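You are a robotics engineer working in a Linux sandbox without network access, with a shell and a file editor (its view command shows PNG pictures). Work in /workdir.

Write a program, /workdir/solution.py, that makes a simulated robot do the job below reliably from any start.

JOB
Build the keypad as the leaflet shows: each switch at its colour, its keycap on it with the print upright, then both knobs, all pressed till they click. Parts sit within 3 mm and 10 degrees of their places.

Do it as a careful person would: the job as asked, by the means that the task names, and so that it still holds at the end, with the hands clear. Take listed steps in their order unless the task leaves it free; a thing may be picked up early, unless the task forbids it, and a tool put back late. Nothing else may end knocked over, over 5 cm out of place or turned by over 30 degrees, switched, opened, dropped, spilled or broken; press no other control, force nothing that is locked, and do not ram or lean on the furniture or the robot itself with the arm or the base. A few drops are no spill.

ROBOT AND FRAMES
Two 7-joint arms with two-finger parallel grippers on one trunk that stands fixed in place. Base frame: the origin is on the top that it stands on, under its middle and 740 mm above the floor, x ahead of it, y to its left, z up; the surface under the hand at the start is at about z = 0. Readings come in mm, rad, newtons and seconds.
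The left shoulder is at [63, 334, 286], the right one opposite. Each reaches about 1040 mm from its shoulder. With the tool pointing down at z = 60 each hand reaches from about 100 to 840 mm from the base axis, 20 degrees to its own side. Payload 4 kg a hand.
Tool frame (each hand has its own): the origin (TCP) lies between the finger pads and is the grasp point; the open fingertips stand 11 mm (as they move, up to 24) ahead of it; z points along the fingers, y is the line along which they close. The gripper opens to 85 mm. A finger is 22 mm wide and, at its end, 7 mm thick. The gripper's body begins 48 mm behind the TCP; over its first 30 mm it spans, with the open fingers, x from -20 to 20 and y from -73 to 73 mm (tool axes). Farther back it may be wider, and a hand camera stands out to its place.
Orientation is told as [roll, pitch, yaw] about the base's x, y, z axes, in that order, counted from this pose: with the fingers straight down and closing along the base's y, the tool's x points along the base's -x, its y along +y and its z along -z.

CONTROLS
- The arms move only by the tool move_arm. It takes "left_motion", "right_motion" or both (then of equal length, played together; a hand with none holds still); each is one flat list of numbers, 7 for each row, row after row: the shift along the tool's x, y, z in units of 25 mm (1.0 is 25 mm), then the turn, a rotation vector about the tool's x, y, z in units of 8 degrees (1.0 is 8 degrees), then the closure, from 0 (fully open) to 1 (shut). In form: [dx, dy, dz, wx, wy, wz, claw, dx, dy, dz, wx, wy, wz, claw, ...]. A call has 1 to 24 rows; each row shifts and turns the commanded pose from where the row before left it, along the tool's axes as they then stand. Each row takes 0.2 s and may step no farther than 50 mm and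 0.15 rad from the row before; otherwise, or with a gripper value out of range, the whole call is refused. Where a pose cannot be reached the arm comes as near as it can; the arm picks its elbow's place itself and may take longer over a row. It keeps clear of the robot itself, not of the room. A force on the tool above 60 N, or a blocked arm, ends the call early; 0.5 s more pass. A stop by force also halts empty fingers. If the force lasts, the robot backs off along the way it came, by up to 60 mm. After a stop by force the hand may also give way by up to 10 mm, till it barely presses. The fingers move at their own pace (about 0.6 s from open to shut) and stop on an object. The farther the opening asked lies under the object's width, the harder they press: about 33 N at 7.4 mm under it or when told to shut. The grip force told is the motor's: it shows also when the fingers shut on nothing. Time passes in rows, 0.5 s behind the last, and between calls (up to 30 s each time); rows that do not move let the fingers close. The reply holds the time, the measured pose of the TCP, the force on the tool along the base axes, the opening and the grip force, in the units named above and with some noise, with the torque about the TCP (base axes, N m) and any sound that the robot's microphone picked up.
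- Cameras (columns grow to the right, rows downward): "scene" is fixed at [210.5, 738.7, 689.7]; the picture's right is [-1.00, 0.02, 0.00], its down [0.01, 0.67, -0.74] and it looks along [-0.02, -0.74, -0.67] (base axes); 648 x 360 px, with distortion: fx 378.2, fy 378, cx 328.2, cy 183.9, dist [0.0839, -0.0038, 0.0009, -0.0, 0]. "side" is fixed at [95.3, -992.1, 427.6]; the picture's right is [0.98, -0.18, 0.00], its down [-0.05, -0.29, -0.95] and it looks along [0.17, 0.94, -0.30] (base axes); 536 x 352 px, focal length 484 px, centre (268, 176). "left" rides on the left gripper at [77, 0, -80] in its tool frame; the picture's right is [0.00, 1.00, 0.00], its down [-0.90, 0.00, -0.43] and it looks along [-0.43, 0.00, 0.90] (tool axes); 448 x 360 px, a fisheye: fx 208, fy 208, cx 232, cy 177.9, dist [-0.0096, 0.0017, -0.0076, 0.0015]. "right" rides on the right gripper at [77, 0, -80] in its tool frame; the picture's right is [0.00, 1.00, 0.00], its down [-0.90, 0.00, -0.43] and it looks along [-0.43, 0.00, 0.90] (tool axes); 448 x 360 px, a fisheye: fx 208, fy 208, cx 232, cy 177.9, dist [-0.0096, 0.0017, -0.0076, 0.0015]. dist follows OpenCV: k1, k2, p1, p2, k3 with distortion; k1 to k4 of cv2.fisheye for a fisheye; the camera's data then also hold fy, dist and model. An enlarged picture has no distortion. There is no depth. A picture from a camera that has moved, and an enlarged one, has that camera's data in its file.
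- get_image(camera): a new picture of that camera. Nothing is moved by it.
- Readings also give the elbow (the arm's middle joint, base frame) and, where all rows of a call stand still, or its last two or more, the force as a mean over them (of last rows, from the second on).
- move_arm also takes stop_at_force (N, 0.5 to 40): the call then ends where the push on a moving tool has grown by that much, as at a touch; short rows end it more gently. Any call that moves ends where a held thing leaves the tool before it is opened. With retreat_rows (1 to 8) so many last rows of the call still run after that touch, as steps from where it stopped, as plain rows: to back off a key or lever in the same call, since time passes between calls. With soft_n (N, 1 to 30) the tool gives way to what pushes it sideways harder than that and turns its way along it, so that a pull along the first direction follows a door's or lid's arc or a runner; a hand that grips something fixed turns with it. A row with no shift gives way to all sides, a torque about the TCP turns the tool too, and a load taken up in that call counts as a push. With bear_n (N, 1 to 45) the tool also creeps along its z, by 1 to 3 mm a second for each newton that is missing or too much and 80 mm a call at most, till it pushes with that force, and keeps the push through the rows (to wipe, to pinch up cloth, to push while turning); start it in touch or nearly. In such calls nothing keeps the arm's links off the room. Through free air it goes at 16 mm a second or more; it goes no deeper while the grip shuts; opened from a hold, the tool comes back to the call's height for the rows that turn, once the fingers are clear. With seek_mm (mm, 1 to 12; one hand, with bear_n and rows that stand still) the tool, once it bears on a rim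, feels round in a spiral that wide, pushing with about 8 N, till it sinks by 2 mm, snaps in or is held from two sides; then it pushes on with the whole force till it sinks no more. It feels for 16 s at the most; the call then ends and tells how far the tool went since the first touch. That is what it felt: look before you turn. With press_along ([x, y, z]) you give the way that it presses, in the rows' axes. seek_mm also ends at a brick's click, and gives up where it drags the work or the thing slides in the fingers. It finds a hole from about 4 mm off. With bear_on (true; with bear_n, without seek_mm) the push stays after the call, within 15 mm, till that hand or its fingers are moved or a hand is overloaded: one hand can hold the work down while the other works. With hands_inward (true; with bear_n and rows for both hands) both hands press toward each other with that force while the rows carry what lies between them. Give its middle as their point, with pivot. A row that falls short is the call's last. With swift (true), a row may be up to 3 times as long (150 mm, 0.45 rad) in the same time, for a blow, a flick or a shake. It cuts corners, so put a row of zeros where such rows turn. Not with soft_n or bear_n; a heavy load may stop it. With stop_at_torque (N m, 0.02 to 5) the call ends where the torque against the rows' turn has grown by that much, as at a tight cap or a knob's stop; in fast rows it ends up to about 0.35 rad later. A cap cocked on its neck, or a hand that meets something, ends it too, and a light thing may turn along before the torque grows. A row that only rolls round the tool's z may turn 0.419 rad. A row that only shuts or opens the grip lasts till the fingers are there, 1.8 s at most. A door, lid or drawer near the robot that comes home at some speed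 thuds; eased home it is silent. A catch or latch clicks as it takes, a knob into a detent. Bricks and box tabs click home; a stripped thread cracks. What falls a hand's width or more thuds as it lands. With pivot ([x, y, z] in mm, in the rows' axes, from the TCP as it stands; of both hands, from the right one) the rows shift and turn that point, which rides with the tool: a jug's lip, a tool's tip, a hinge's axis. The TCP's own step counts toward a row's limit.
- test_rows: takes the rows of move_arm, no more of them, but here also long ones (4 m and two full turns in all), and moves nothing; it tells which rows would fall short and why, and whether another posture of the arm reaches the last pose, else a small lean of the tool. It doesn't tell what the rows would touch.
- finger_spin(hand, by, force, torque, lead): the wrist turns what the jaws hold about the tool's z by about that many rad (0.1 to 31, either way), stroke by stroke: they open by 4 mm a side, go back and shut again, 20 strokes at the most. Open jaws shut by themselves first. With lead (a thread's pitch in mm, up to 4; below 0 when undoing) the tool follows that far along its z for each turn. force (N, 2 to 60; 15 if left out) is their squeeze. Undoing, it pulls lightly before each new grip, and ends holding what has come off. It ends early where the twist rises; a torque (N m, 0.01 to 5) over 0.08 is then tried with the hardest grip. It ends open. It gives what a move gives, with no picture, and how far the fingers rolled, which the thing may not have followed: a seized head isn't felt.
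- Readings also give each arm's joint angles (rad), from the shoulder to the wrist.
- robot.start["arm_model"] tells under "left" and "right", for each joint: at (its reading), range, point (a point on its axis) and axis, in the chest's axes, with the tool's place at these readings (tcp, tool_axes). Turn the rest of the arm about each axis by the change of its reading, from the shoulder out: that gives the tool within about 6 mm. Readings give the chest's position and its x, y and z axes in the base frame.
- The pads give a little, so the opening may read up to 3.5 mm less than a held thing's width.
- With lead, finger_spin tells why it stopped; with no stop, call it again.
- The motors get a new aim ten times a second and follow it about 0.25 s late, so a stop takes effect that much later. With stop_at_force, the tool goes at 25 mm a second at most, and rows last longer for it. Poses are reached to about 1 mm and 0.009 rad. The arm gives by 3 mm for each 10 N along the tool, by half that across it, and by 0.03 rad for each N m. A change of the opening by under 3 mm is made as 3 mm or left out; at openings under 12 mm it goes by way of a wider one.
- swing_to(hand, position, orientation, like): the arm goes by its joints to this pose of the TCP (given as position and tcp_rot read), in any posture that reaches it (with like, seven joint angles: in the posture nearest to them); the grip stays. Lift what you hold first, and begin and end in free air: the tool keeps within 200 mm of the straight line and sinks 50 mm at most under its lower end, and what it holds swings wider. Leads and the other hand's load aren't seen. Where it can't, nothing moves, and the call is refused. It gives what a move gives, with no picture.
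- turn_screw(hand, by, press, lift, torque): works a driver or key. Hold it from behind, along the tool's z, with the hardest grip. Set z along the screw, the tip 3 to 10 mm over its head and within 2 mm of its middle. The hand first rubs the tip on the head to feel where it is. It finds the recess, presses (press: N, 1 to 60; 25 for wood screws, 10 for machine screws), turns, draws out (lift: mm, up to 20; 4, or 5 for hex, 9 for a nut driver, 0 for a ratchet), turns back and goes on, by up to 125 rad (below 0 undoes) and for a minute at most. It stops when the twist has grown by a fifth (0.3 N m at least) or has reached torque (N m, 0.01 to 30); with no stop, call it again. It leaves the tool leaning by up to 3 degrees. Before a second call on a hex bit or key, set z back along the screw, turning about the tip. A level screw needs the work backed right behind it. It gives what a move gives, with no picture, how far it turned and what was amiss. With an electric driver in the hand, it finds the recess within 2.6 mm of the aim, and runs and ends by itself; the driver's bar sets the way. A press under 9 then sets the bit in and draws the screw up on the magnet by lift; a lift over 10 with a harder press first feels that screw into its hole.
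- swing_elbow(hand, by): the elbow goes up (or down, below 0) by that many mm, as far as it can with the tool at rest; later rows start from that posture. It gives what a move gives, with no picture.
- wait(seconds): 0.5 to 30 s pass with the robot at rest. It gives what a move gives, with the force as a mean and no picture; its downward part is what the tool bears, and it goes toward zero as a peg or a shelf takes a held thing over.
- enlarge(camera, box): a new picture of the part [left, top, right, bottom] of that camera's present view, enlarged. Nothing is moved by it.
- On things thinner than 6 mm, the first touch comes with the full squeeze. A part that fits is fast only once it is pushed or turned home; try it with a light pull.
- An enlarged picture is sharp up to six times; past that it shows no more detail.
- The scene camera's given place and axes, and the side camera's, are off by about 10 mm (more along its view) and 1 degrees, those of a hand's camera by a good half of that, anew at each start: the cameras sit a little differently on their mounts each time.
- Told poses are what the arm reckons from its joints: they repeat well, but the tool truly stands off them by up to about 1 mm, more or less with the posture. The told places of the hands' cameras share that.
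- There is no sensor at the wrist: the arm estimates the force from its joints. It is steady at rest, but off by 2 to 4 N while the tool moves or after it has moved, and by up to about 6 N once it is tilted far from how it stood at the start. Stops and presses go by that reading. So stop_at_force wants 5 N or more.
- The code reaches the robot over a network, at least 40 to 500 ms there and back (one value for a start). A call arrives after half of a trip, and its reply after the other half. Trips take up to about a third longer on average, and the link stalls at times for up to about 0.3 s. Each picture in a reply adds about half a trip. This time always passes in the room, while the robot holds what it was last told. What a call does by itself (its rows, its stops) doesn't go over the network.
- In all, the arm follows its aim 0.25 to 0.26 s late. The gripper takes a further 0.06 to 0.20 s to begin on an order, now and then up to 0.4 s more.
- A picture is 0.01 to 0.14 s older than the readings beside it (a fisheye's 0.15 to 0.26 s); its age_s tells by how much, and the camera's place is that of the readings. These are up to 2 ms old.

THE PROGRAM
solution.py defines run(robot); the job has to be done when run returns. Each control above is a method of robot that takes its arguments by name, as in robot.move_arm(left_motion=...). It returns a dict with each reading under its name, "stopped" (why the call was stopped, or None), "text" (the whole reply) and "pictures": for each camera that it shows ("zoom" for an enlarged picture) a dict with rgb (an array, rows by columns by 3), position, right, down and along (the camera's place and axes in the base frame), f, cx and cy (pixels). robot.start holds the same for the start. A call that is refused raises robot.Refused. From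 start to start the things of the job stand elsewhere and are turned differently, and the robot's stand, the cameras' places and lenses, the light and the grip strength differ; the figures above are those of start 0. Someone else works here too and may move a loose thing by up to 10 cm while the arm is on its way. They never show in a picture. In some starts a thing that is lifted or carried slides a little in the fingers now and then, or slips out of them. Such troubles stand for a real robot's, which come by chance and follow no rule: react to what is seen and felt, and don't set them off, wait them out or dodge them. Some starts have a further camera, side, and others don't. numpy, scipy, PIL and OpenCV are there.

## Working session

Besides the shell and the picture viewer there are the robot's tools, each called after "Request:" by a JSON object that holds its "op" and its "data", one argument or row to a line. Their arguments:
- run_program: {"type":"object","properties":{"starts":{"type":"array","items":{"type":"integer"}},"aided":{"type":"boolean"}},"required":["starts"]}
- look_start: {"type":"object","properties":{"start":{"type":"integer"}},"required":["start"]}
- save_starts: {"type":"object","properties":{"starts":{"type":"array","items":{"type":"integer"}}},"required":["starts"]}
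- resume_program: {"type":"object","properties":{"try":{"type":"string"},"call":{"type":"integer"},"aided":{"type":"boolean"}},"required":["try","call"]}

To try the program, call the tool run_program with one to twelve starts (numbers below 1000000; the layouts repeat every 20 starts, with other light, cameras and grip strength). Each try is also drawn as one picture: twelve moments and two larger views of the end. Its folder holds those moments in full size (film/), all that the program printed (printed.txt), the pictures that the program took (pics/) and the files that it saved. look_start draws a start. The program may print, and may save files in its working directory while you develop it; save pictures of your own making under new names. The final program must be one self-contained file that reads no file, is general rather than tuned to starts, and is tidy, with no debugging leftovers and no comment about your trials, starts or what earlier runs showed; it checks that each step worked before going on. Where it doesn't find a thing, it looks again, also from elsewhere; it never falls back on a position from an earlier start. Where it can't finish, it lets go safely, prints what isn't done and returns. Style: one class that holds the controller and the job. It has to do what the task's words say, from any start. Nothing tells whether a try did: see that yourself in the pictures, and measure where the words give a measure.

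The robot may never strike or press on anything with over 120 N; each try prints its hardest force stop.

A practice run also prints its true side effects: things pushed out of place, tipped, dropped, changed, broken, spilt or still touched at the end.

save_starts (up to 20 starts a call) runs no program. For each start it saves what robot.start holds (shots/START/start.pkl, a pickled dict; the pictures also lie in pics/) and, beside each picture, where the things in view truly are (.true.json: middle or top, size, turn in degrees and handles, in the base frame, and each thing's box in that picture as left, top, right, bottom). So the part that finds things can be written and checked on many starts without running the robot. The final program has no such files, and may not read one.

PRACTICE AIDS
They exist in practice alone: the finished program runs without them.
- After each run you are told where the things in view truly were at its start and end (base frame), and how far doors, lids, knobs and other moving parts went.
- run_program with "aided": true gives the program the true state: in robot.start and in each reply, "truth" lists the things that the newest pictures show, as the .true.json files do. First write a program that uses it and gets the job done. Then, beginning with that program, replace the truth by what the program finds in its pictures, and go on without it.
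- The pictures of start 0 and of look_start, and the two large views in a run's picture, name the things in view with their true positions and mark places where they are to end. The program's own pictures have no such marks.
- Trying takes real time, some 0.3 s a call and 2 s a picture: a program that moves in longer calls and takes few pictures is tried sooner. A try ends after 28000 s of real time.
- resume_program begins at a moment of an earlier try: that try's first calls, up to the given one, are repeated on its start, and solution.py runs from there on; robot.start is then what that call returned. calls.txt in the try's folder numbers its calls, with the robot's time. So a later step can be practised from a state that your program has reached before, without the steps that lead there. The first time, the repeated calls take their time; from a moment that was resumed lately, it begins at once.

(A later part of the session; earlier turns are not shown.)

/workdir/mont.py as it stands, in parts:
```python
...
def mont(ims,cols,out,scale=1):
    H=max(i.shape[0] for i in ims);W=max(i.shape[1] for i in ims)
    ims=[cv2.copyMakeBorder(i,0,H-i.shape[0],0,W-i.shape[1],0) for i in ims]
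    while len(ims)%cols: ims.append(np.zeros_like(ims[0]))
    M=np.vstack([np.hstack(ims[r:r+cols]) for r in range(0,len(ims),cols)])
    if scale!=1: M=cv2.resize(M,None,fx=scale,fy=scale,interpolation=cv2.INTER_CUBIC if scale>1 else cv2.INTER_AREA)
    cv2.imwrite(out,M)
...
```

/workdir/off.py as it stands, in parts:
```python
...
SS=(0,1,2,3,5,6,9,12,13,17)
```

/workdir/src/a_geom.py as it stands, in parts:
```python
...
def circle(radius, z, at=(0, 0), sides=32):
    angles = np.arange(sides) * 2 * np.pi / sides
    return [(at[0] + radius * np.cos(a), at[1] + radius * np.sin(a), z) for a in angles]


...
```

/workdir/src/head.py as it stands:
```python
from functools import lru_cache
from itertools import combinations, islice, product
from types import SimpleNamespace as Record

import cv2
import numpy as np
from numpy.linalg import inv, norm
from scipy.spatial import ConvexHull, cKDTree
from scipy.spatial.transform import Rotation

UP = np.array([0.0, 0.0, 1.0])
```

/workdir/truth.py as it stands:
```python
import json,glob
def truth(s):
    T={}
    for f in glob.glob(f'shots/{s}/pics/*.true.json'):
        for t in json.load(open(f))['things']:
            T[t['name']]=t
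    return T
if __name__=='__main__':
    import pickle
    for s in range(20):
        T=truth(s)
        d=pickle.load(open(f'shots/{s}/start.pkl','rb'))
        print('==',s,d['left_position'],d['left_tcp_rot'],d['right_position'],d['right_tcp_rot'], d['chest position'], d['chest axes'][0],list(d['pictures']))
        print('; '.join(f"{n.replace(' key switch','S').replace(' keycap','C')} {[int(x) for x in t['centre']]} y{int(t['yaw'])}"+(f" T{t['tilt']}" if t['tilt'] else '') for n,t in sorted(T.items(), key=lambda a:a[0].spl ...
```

```bash
cd /workdir && cat exp_common.py exp2.py t1.py mont.py; ls runs runs/009_start0 runs/007_start4 | head -120; cat shots/0/pics/000_scene.true.json | head -c 3000
```

```text
import pickle
class Ex:
    def __init__(s,robot):
        s.robot=robot; s.state=robot.start; s.n=0
        s.aim={h:s.tool(h) for h in('left','right')}; s.opening={h:85. for h in s.aim}; s.mount={h:MOUNT for h in s.aim}
    def tool(s,h): return pose(Rotation.from_euler('xyz',s.state[h+'_tcp_rot']).as_matrix()@DOWN,s.state[h+'_position'])
    def send(s,h,frames,**k):
        for i in range(0,len(frames),24):
            rows=[];prev=s.aim[h]
            for f in frames[i:i+24]:
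                d=inv(prev)@f; prev=f
                rows+=[*d[:3,3]/25,*np.degrees(Rotation.from_matrix(d[:3,:3]).as_rotvec())/8,1-s.opening[h]/85]
            s.state=s.robot.move_arm(**{h+'_motion':[float(v) for v in rows]},**k)
            s.aim[h]=prev
            if s.state['stopped'] or (i+24>=len(frames) and (gap(prev,s.tool(h))>3 or twist(prev,s.tool(h))>2)):
                if not k: print('OFF',prev[:3,3],s.state[h+'_position'],s.state['stopped'])
                s.aim[h]=s.tool(h); break
    def line(s,h,goal,step=40,still=1):
        a=s.aim[h]; n=max(1,int(np.ceil(max(gap(a,goal)/step,twist(a,goal)/7.5))))
        rv=Rotation.from_matrix(a[:3,:3].T@goal[:3,:3]).as_rotvec()
        return [pose(a[:3,:3]@turn(rv*t),a[:3,3]*(1-t)+goal[:3,3]*t) for t in np.arange(1,n+1)/n]+[goal]*still
    def go(s,h,goal,step=40,still=1,**k): s.send(h,s.line(h,goal,step,still),**k)
    def grip(s,h,w): s.opening[h]=w; s.send(h,[s.aim[h]])
    def show(s,h,tag):
        L=s.state; extra=[l for l in L['text'].split('\n') if not l.startswith(('left_','right_','chest','time','left j','right j','truth'))]
        print(tag,L[h+'_position'],'aim',s.aim[h][:3,3].round(1),'F',L[h+'_force'],'w',L[h+'_grip_width'],L[h+'_grip_force'],[e[:110] for e in extra])
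    def look(s,h,P,size,name=''):
        tool=s.tool(h); cam=tool@s.mount[h]; q=apply(inv(cam),P); th=np.arctan2(norm(q[:2]),q[2]); u=np.array([232,178])+208*th*unit(q[:2]); r=max(37,size/2*208/norm(q))
        u=np.clip(u,r,[448-r,360-r])
        p=s.robot.enlarge(camera=h,box=[int(round(v)) for v in(*(u-r),*(u+r))])['pictures']['zoom']
        w=s.state[h+'_grip_width']
        v=Record(camera=cam,tool=tool,f=p['f'],centre=np.array([p['cx'],p['cy']]),rgb=p['rgb'],light=cv2.GaussianBlur((p['rgb'].astype(np.float32)/255)**1.6,(0,0),0.7),screens=planes_at(tool,pad_solids(w)),opening=w)
        s.n+=1; v.name='%03d_%s'%(s.n,name); cv2.imwrite(v.name+'.png',p['rgb'][:,:,::-1]); pickle.dump({**vars(v),'light':None},open(v.name+'.pkl','wb')); return v
    def draw(s,v,model,T,screens=()):
        im=cv2.imread(v.name+'.png')
        for u in visible_marks(v,model,T,screens)[1]: cv2.circle(im,tuple((u*16).astype(int)),10,(0,255,0),-1,cv2.LINE_AA,4)
        cv2.imwrite(v.name+'.png',im)
    def calib(s,h):
        T=s.tool(h); vs=[s.look(h,apply(T,[0,sg*45,-8]),65,'cal') for sg in(-1,1)]
        s.mount[h],sh=find_mount(vs,shape(pad_solids(vs[0].opening))); print('mount',p6(inv(MOUNT)@s.mount[h]),sh)
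def p6(T): return np.r_[T[:3,3],np.degrees(Rotation.from_matrix(T[:3,:3]).as_rotvec())].round(2)
np.set_printoptions(suppress=True,linewidth=200)
def tdown(yaw,p,pitch=0): return pose(about('z',yaw)@about('y',pitch)@DOWN,p)
def fitm(x,v,model,T,tag,reaches=(2,1.3,.8,.5,.3),spread=(2,2,2,4,4,4),screens=()):
    T,sh=fit_pose([v],model,T,reaches,spread,screens); x.draw(v,model,T,screens); print(' fit',tag,p6(T),round(sh,2)); return T
def run(robot):
    x=Ex(robot); h='left'; T={t['name']:t for t in robot.start['truth']}
    x.go('right',tdown(0,(350,-400,330)))
    x.go(h,tdown(0,(380,150,150))); x.calib(h); x.grip(h,26)
    c=T['keypad case']; S=Record(case=pose(about('z',c['yaw']),c['centre'][:2]+[0]),scr=[])
    def pick(model,P,tipz,close,wide):
        G=P@pose(DOWN,(0,0,tipz+24.3))
        x.go(h,shift(z=60)@G); x.grip(h,wide); x.go(h,shift(z=22)@G)
        v=x.look(h,apply(P,[0,0,9]),45,'pre'); P0=P
        P=fitm(x,v,model,P,'pre',(3,2,1.3,.8,.5,.3),(3,3,1,1,1,4))
        if model is KNOB: P[:3,:3]=P0[:3,:3]
        yaw=np.degrees(np.arctan2(P[1,0],P[0,0])); G=tdown(yaw,apply(P,[0,0,tipz+24.3]))
        x.go(h,shift(z=10)@G); x.go(h,G,step=3,stop_at_force=8); x.grip(h,close); x.show(h,'grip')
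        held=inv(x.tool(h))@P; held[:3,:3]=DOWN; held[1,3]=0
        x.look(h,apply(P,[0,0,9]),40,'held0')
        x.go(h,shift(z=50)@G); x.look(h,apply(x.tool(h)@held,[0,0,9]),40,'held1')
        return held
    def insert(held,local,up,off,extra,forces,settle=False):
        x.go(h,shift(z=45)@S.case@local@inv(held))
        x.go(h,shift(z=up+4)@S.case@local@inv(held))
        for k in range(3 if settle else 1):
            v=x.look(h,apply(S.case,[-15,0,22]),120,'case')
            scr=[p for m,l in S.scr for p in planes_at(S.case@l,m.solids)]
            S.case=max((fit_pose([v],FACE,shift(dx,dy)@S.case,(2,1.3,.8,.5,.3),(2,2,1,.3,.3,4),scr) for dx in (-2,0,2) for dy in (-2,0,2)),key=lambda a:a[1])[0]; print(' case',p6(S.case))
        target=S.case@local; goal=target@shift(*off)@inv(held)
        x.go(h,shift(z=up)@goal); print('   rel',p6(inv(target)@x.tool(h)@held))
        for F in forces:
            x.go(h,shift(z=-extra)@goal,step=1,stop_at_force=F,still=0); L=x.state; print('  push',F,'rel',p6(inv(target)@x.tool(h)@held),L[h+'_force'],L[h+'_grip_width'],[l for l in L['text'].split('\n') if 'heard' in l],bool(L['stopped']))
        x.look(h,apply(target,[0,0,9]),40,'in')
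        x.grip(h,x.state[h+'_grip_width']+9); x.go(h,shift(z=30)@x.aim[h])
        return target
    for col,off in (('yellow',(0,0,0)),('red',(.9,0,0)),('blue',(0,.9,0)),('pink',(1.6,0,0))):
        print('==',col,off)
        t=T[col+' key switch']; P=pose(about('z',(t['yaw']+45)%90-45),t['centre'][:2]+[0])
        held=pick(SWITCH,P,10.5,0,26); local=pose(about('z',180),(*HOLES[col],PLATE-8.3))
        target=insert(held,local,11,off,14,(6,12,20,30,40),col=='yellow')
        P=fitm(x,x.look(h,apply(target,[0,0,9]),45,'done'),SWITCH,target,'in'); print('   rel',p6(inv(target)@P)); S.scr.append((SWITCH,local))
    for col,off in (('yellow',(0,0,0)),('red',(.7,0,0)),('blue',(0,1.2,0))):
        print('== cap',col,off)
        t=T[col+' keycap']; P=pose(about('z',(t['yaw']+45)%90-45),t['centre'][:2]+[t['centre'][2]-5])
        held=pick(CAP,P,2.5,0,28); local=pose(about('z',180),(*HOLES[col],PLATE+6))
        target=insert(held,local,8,off,18,(6,12,20,30,40))
        P=fitm(x,x.look(h,apply(target,[0,0,5]),45,'done'),CAP,target,'in',(3,2,1.3,.8,.5,.3),(.5,.5,4,2,2,2)); print('   rel',p6(inv(target)@P)); S.scr.append((CAP,local))
    print('== knob')
    held=pick(KNOB,pose(np.eye(3),(429,27.7,0)),5,0,30); local=pose(about('z',180),(*SHAFTS[0],25))
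    target=insert(held,local,13,(0,0,0),16,(6,12,20,30,40))
    P=fitm(x,x.look(h,apply(target,[0,0,8]),45,'done'),KNOB,target,'in',(3,2,1.3,.8,.5,.3),(.5,.5,4,1,1,1)); print('   rel',p6(inv(target)@P))
    x.go(h,tdown(0,(400,80,200)))
from off import *
ims=[]
for s,P in ((0,(299,16)),(1,(428,194)),(2,(328,354)),(6,(470,202)),(17,(384,150)),(13,(445,78))):
    V=survey(s); n=0
    for v in V:
        p=np.array([*P,10.])
        if shows(v,p+grid([-20,20],[-20,20],[0])).all() and n<6:
            u,d=project(v,p); r=22*v.f/d; M=np.float32([[75/r,0,75-u[0]*75/r],[0,75/r,75-u[1]*75/r]])
            a=cv2.warpAffine(v.rgb[:,:,::-1],M,(150,150)); val=cv2.warpAffine(balanced(v).max(2),M,(150,150)); b=a.copy(); b[val<.7]=(0,160,0); b[val<.58]=(0,200,255); b[val<.45]=(0,0,255)
            ims.append(np.hstack([a,b])); n+=1
    ims+=[np.zeros((150,300,3),np.uint8)]*(6-n)
mont(ims,6,'v/m.png')
import sys,cv2,numpy as np
def mont(ims,cols,out,scale=1):
    H=max(i.shape[0] for i in ims);W=max(i.shape[1] for i in ims)
    ims=[cv2.copyMakeBorder(i,0,H-i.shape[0],0,W-i.shape[1],0) for i in ims]
    while len(ims)%cols: ims.append(np.zeros_like(ims[0]))
    M=np.vstack([np.hstack(ims[r:r+cols]) for r in range(0,len(ims),cols)])
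    if scale!=1: M=cv2.resize(M,None,fx=scale,fy=scale,interpolation=cv2.INTER_CUBIC if scale>1 else cv2.INTER_AREA)
    cv2.imwrite(out,M)
if __name__=='__main__':
    ims=[]
    for f in sys.argv[3:]:
        i=cv2.imread(f); cv2.putText(i,f.split('/')[-1][:-4],(3,12),0,0.45,(0,255,255),1); ims.append(i)
    mont(ims,int(sys.argv[2]),sys.argv[1])
runs:
002_start0
003_start0
004_start0
005_start19
005_start4
006_start4
007_start4
008_start2
008_start5
009_start0
009_start1
009_start12
009_start13
009_start17
009_start2
009_start3
009_start5
009_start6
009_start9

runs/007_start4:
001_cal.pkl
001_cal.png
002_cal.pkl
002_cal.png
003_pre.pkl
003_pre.png
004_held0.pkl
004_held0.png
005_held1.pkl
005_held1.png
006_case.pkl
006_case.png
007_case.pkl
007_case.png
008_case.pkl
008_case.png
009_in.pkl
009_in.png
010_done.pkl
010_done.png
011_pre.pkl
011_pre.png
012_held0.pkl
012_held0.png
013_held1.pkl
013_held1.png
014_case.pkl
014_case.png
015_in.pkl
015_in.png
016_done.pkl
016_done.png
017_pre.pkl
017_pre.png
018_held0.pkl
018_held0.png
019_held1.pkl
019_held1.png
020_case.pkl
020_case.png
021_in.pkl
021_in.png
022_done.pkl
022_done.png
023_pre.pkl
023_pre.png
024_held0.pkl
024_held0.png
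025_held1.pkl
025_held1.png
026_case.pkl
026_case.png
027_in.pkl
027_in.png
028_done.pkl
028_done.png
029_pre.pkl
029_pre.png
030_held0.pkl
030_held0.png
031_held1.pkl
031_held1.png
032_case.pkl
032_case.png
033_in.pkl
033_in.png
034_done.pkl
034_done.png
035_pre.pkl
035_pre.png
036_held0.pkl
036_held0.png
037_held1.pkl
037_held1.png
038_case.pkl
038_case.png
039_in.pkl
039_in.png
040_done.pkl
040_done.png
041_pre.pkl
041_pre.png
042_held0.pkl
042_held0.png
043_held1.pkl
043_held1.png
044_case.pkl
044_case.png
045_in.pkl
045_in.png
046_done.pkl
046_done.png
047_pre.pkl
047_pre.png
048_held0.pkl
048_held0.png
049_held1.pkl
049_held1.png
{"time_s": 0.0, "things": [{"name": "keypad case", "centre": [179.0, 17.0, 18.0], "size": [150.0, 96.0, 36.0], "yaw": 132.0, "tilt": 0, "foot_top_z": [0.0, 36.0], "box": [300, 165, 364, 216]}, {"name": "red key switch", "centre": [409.0, 281.0, 12.0], "size": [16.0, 16.0, 18.0], "yaw": -5.0, "tilt": 104, "foot_top_z": [2.0, 21.0], "box": [220, 272, 229, 282]}, {"name": "red keycap", "centre": [369.0, -166.0, 5.0], "size": [18.0, 18.0, 10.0], "yaw": -146.0, "tilt": 0, "foot_top_z": [0.0, 10.0], "box": [262, 146, 270, 154]}, {"name": "orange key switch", "centre": [200.0, 183.0, 9.0], "size": [16.0, 16.0, 18.0], "yaw": -46.0, "tilt": 0, "foot_top_z": [0.0, 18.0], "box": [319, 235, 329, 244]}, {"name": "orange keycap", "centre": [162.0, -178.0, 5.0], "size": [18.0, 18.0, 10.0], "yaw": -53.0, "tilt": 0, "foot_top_z": [0.0, 10.0], "box": [331, 143, 340, 151]}, {"name": "yellow key switch", "centre": [297.0, 121.0, 9.0], "size": [16.0, 16.0, 18.0], "yaw": -67.0, "tilt": 0, "foot_top_z": [0.0, 18.0], "box": [280, 216, 288, 225]}, {"name": "yellow keycap", "centre": [287.0, -114.0, 11.0], "size": [18.0, 18.0, 10.0], "yaw": -84.0, "tilt": 0, "foot_top_z":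 [6.0, 16.0], "box": [289, 155, 296, 162]}, {"name": "green key switch", "centre": [96.0, 246.0, 9.0], "size": [16.0, 16.0, 18.0], "yaw": 20.0, "tilt": 0, "foot_top_z": [0.0, 18.0], "box": [367, 257, 377, 266]}, {"name": "green keycap", "centre": [270.0, -250.0, 11.0], "size": [18.0, 18.0, 10.0], "yaw": -154.0, "tilt": 0, "foot_top_z": [6.0, 16.0], "box": [296, 129, 304, 135]}, {"name": "teal key switch", "centre": [295.0, 171.0, 9.0], "size": [16.0, 16.0, 18.0], "yaw": -23.0, "tilt": 0, "foot_top_z": [0.0, 18.0], "box": [279, 232, 288, 240]}, {"name": "teal keycap", "centre": [212.0, -118.0, 8.0], "size": [18.0, 18.0, 10.0], "yaw": 46.0, "tilt": 15, "foot_top_z": [0.0, 16.0], "box": [314, 156, 323, 162]}, {"name": "blue key switch", "centre": [408.0, 82.0, 9.0], "size": [16.0, 16.0, 18.0], "yaw": 167.0, "tilt": 0, "foot_top_z": [0.0, 18.0], "box": [236, 206, 244, 212]}, {"name": "blue keycap", "centre": [175.0, -294.0, 5.0], "size": [18.0, 18.0, 10.0], "yaw": 145.0, "tilt": 0, "foot_top_z": [0.0, 10.0], "box": [326, 122, 334, 129]}, {"name": "purple key switch", "centre": [175.0, 232.0, 9.0], "size": [16.0, 16.0, 18.0], "yaw": -37.0, "tilt": 0, "foot_top_z": [0.0, 18.0], "box": [331, 252, 341, 261]}, {"name": "purple keycap", "centre": [243.0, -202.0, 11.0], "size": [18.0, 18.0, 10.0], "yaw": -2.0, "tilt": 0, "foot_top_z": [6.0, 16.0], "box": [305, 138, 312, 143]}, {"name": "pink key switch", "centre": [383.0, 378.0, 9.0], "size": [16.0, 16.0, 18.0], "yaw": 23.0, "tilt": 0, "foot_top_z": [0.0, 18.0], "box": [224, 317, 234, 328]}]}
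```

View /workdir/start0/pics/000_scene.png

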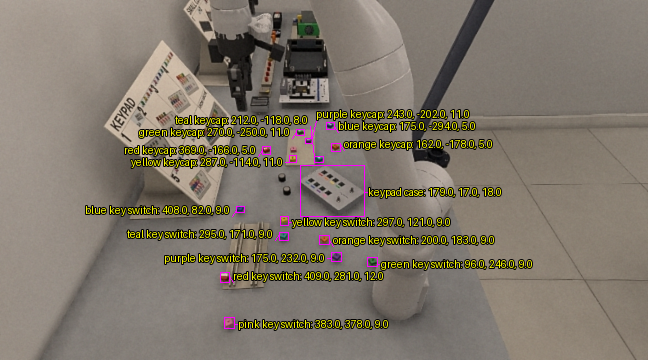

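```bash
cd /workdir && python - <<'P'
from truth import truth
for s in range(20):
    T=truth(s)
    print(s,'case',T['keypad case']['centre'][:2],T['keypad case']['yaw'],'|',' '.join(f"{n.replace(' key switch','S').replace(' keycap','C')}:T{t['tilt']}z{int(t['centre'][2])}" for n,t in sorted(T.items(), key=lambda a:a[0].split()[1:]) if t['tilt'] and ('switch' in n or 'keycap' in n)), [n for n in T if 'key' not in n])
P
python - <<'P'
import glob,cv2
from mont import mont
fs=[f'runs/007_start4/{n}.png' for n in ('003_pre','004_held0','005_held1','006_case','009_in','010_done','029_pre','030_held0','032_case','033_in','034_done','049_held1')]
mont([cv2.resize(cv2.imread(f),(300,300),interpolation=cv2.INTER_AREA) for f in fs],4,'v/m.png')
P
```

```text
0 case [179.0, 17.0] 132.0 | redS:T104z12 tealC:T15z8 []
1 case [133.0, 134.0] -57.0 | tealS:T138z8 redC:T27z10 greenC:T29z10 []
2 case [216.0, 222.0] -71.0 | blueS:T104z8 []
3 case [236.0, 84.0] 143.0 | redS:T39z14 yellowS:T138z8 yellowC:T33z9 []
4 case [284.0, 80.0] -176.0 |  []
5 case [482.0, -4.0] 6.0 | blueS:T104z12 greenC:T18z8 []
6 case [303.0, 122.0] 174.0 | purpleC:T38z10 []
7 case [301.0, 189.0] 12.0 |  []
8 case [216.0, 207.0] 18.0 |  []
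9 case [164.0, 165.0] 88.0 | greenC:T26z9 []
10 case [130.0, 92.0] -172.0 | orangeS:T59z8 []
11 case [322.0, 128.0] -88.0 | orangeS:T104z8 []
12 case [150.0, 112.0] 174.0 | greenS:T104z8 blueS:T138z8 purpleS:T104z12 blueC:T30z9 []
13 case [172.0, 60.0] 168.0 |  []
14 case [298.0, 125.0] -94.0 | greenS:T138z8 []
15 case [272.0, 123.0] -93.0 | tealS:T104z12 blueC:T21z8 []
16 case [272.0, 175.0] 41.0 | yellowS:T138z8 []
17 case [270.0, 108.0] -76.0 | purpleS:T76z8 redC:T27z8 []
18 case [196.0, -22.0] -178.0 | purpleC:T25z9 []
19 case [285.0, 118.0] -81.0 |  []
```

View /workdir/v/m.png

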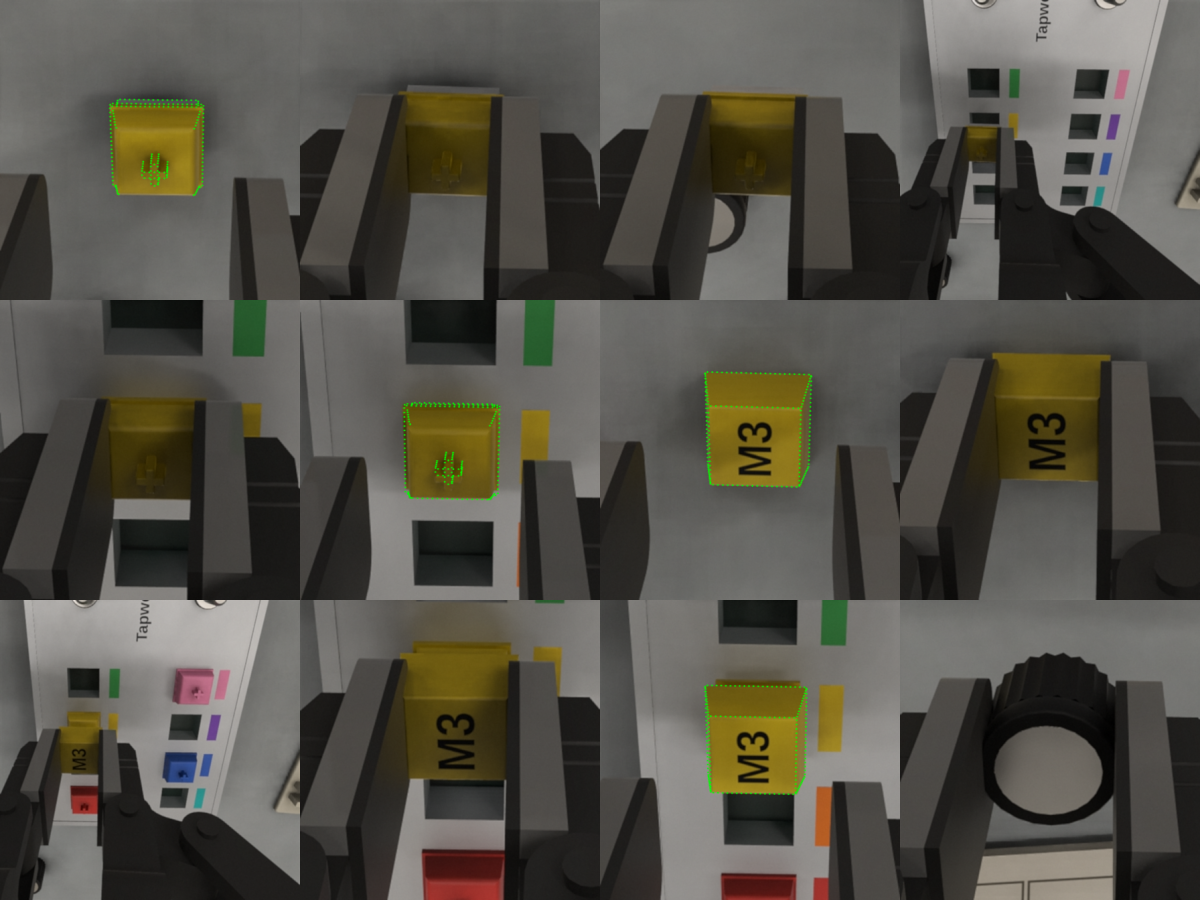

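```bash
cd /workdir && cat > t1.py <<'P'
from off import *
ims=[]
for s in SS:
    P=np.load(f'v/pts{s}.npy'); im=np.full((440,360,3),255,np.uint8)
    def px(p): return (int((p[0]+100)/4+10),int((800-p[1])/4))
    for p in P:
        c=(0,0,255) if p[2]>150 else (0,140,255) if p[2]>60 else (0,180,0) if p[2]>30 else (160,160,160) if p[2]>-10 else (255,0,0)
        cv2.circle(im,px(p),1,c,-1)
    for n,t in truth(s).items(): cv2.circle(im,px(t['centre']),2,(200,0,200),1)
    for y in(330,-330): cv2.circle(im,px((60,y)),12,(0,0,0),1)
    cv2.putText(im,str(s),(3,15),0,.6,(0,0,0)); cv2.rectangle(im,(0,0),(359,439),0)
    ims.append(im)
mont(ims,5,'v/m.png')
P
python t1.py
```

```text
(no output)
```

View /workdir/v/m.png

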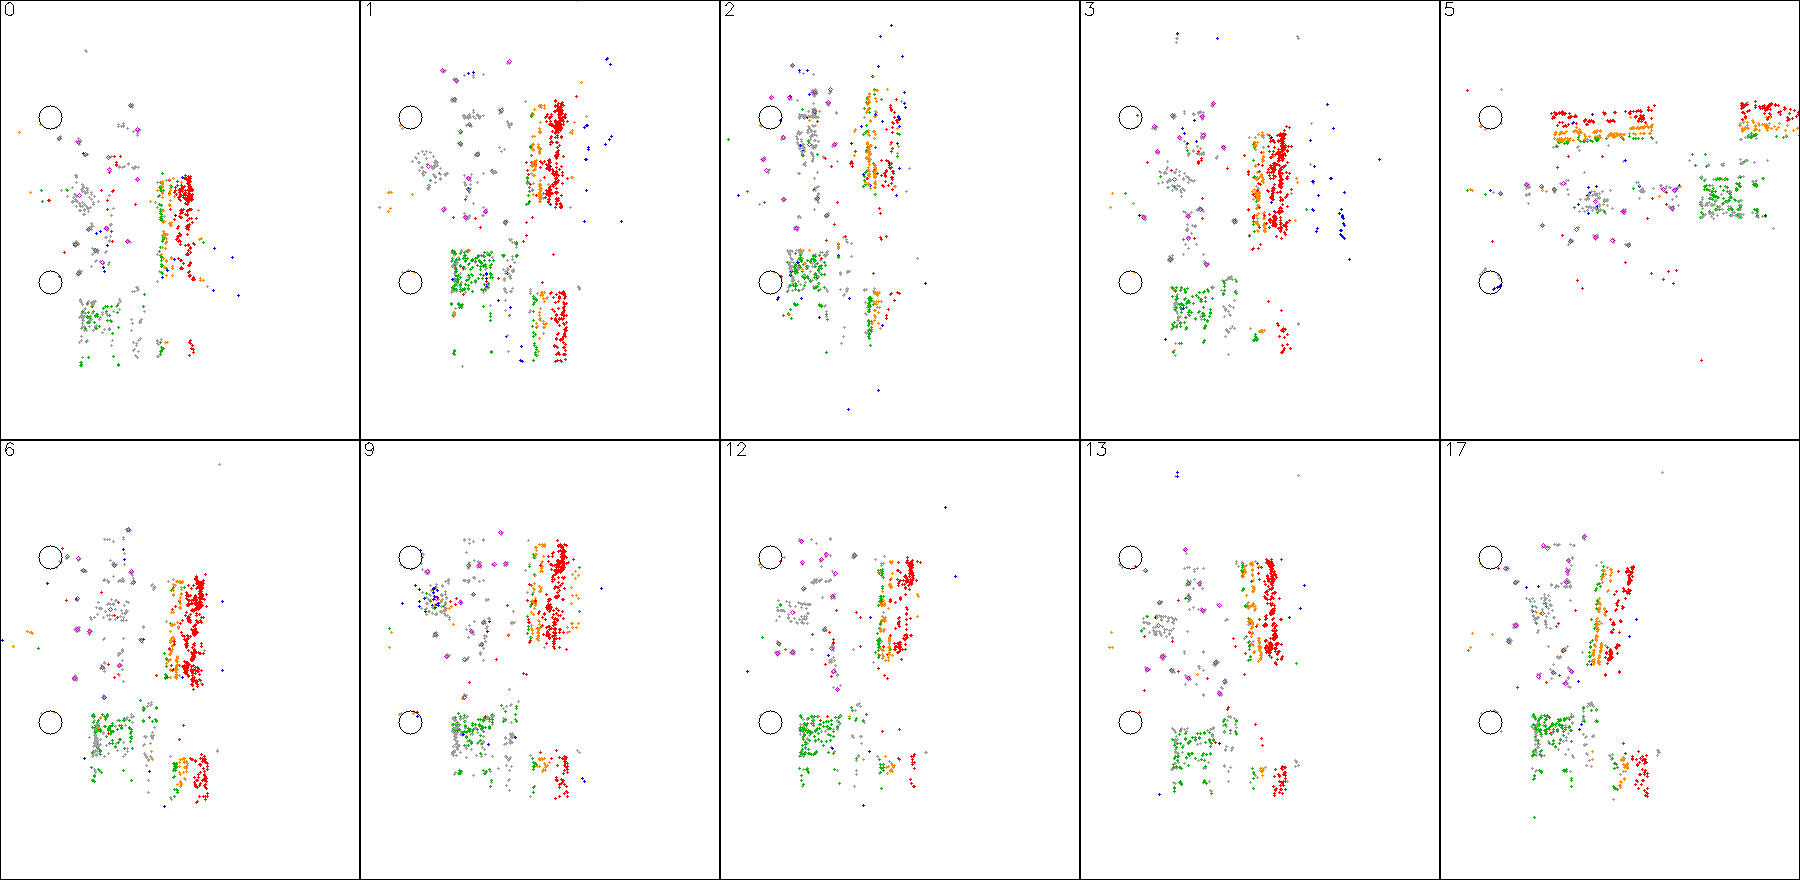

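```bash
cd /workdir && ls runs/005_start4 runs/003_start0 | head -70 | tr '\n' ' '; python - <<'P'
import glob,cv2
from mont import mont
fs=sorted(glob.glob('runs/005_start4/left_c*.png'))[:6]
print(fs)
mont([cv2.imread(f) for f in fs],3,'v/m.png')
P
```

```text
runs/003_start0: calls.txt case0.pkl case0.png case1.pkl case1.png film film.png kn.pkl kn.png leaf.pkl leaf.png leaf0.pkl leaf0.png leaf1.pkl leaf1.png leaf2.pkl leaf2.png leaf3.pkl leaf3.png leaf4.pkl leaf4.png leaf5.pkl leaf5.png mount.pk pics printed.txt rs0.pkl rs0.png rs1.pkl rs1.png rs2.pkl rs2.png shaft0.pkl shaft0.png shaft1.pkl shaft1.png solution.py yc0.pkl yc0.png yc1.pkl yc1.png yc2.pkl yc2.png ys0.pkl ys0.png ys1.pkl ys1.png ys2.pkl ys2.png  runs/005_start4: calls.txt film film.png left_c0.pkl left_c0.png left_c1.pkl left_c1.png left_c2.pkl left_c2.png left_c3.pkl left_c3.png left_c4.pkl left_c4.png left_c5.pkl left_c5.png left_c6.pkl left_c6.png left_c7.pkl ['runs/005_start4/left_c0.png', 'runs/005_start4/left_c1.png', 'runs/005_start4/left_c2.png', 'runs/005_start4/left_c3.png', 'runs/005_start4/left_c4.png', 'runs/005_start4/left_c5.png']
```

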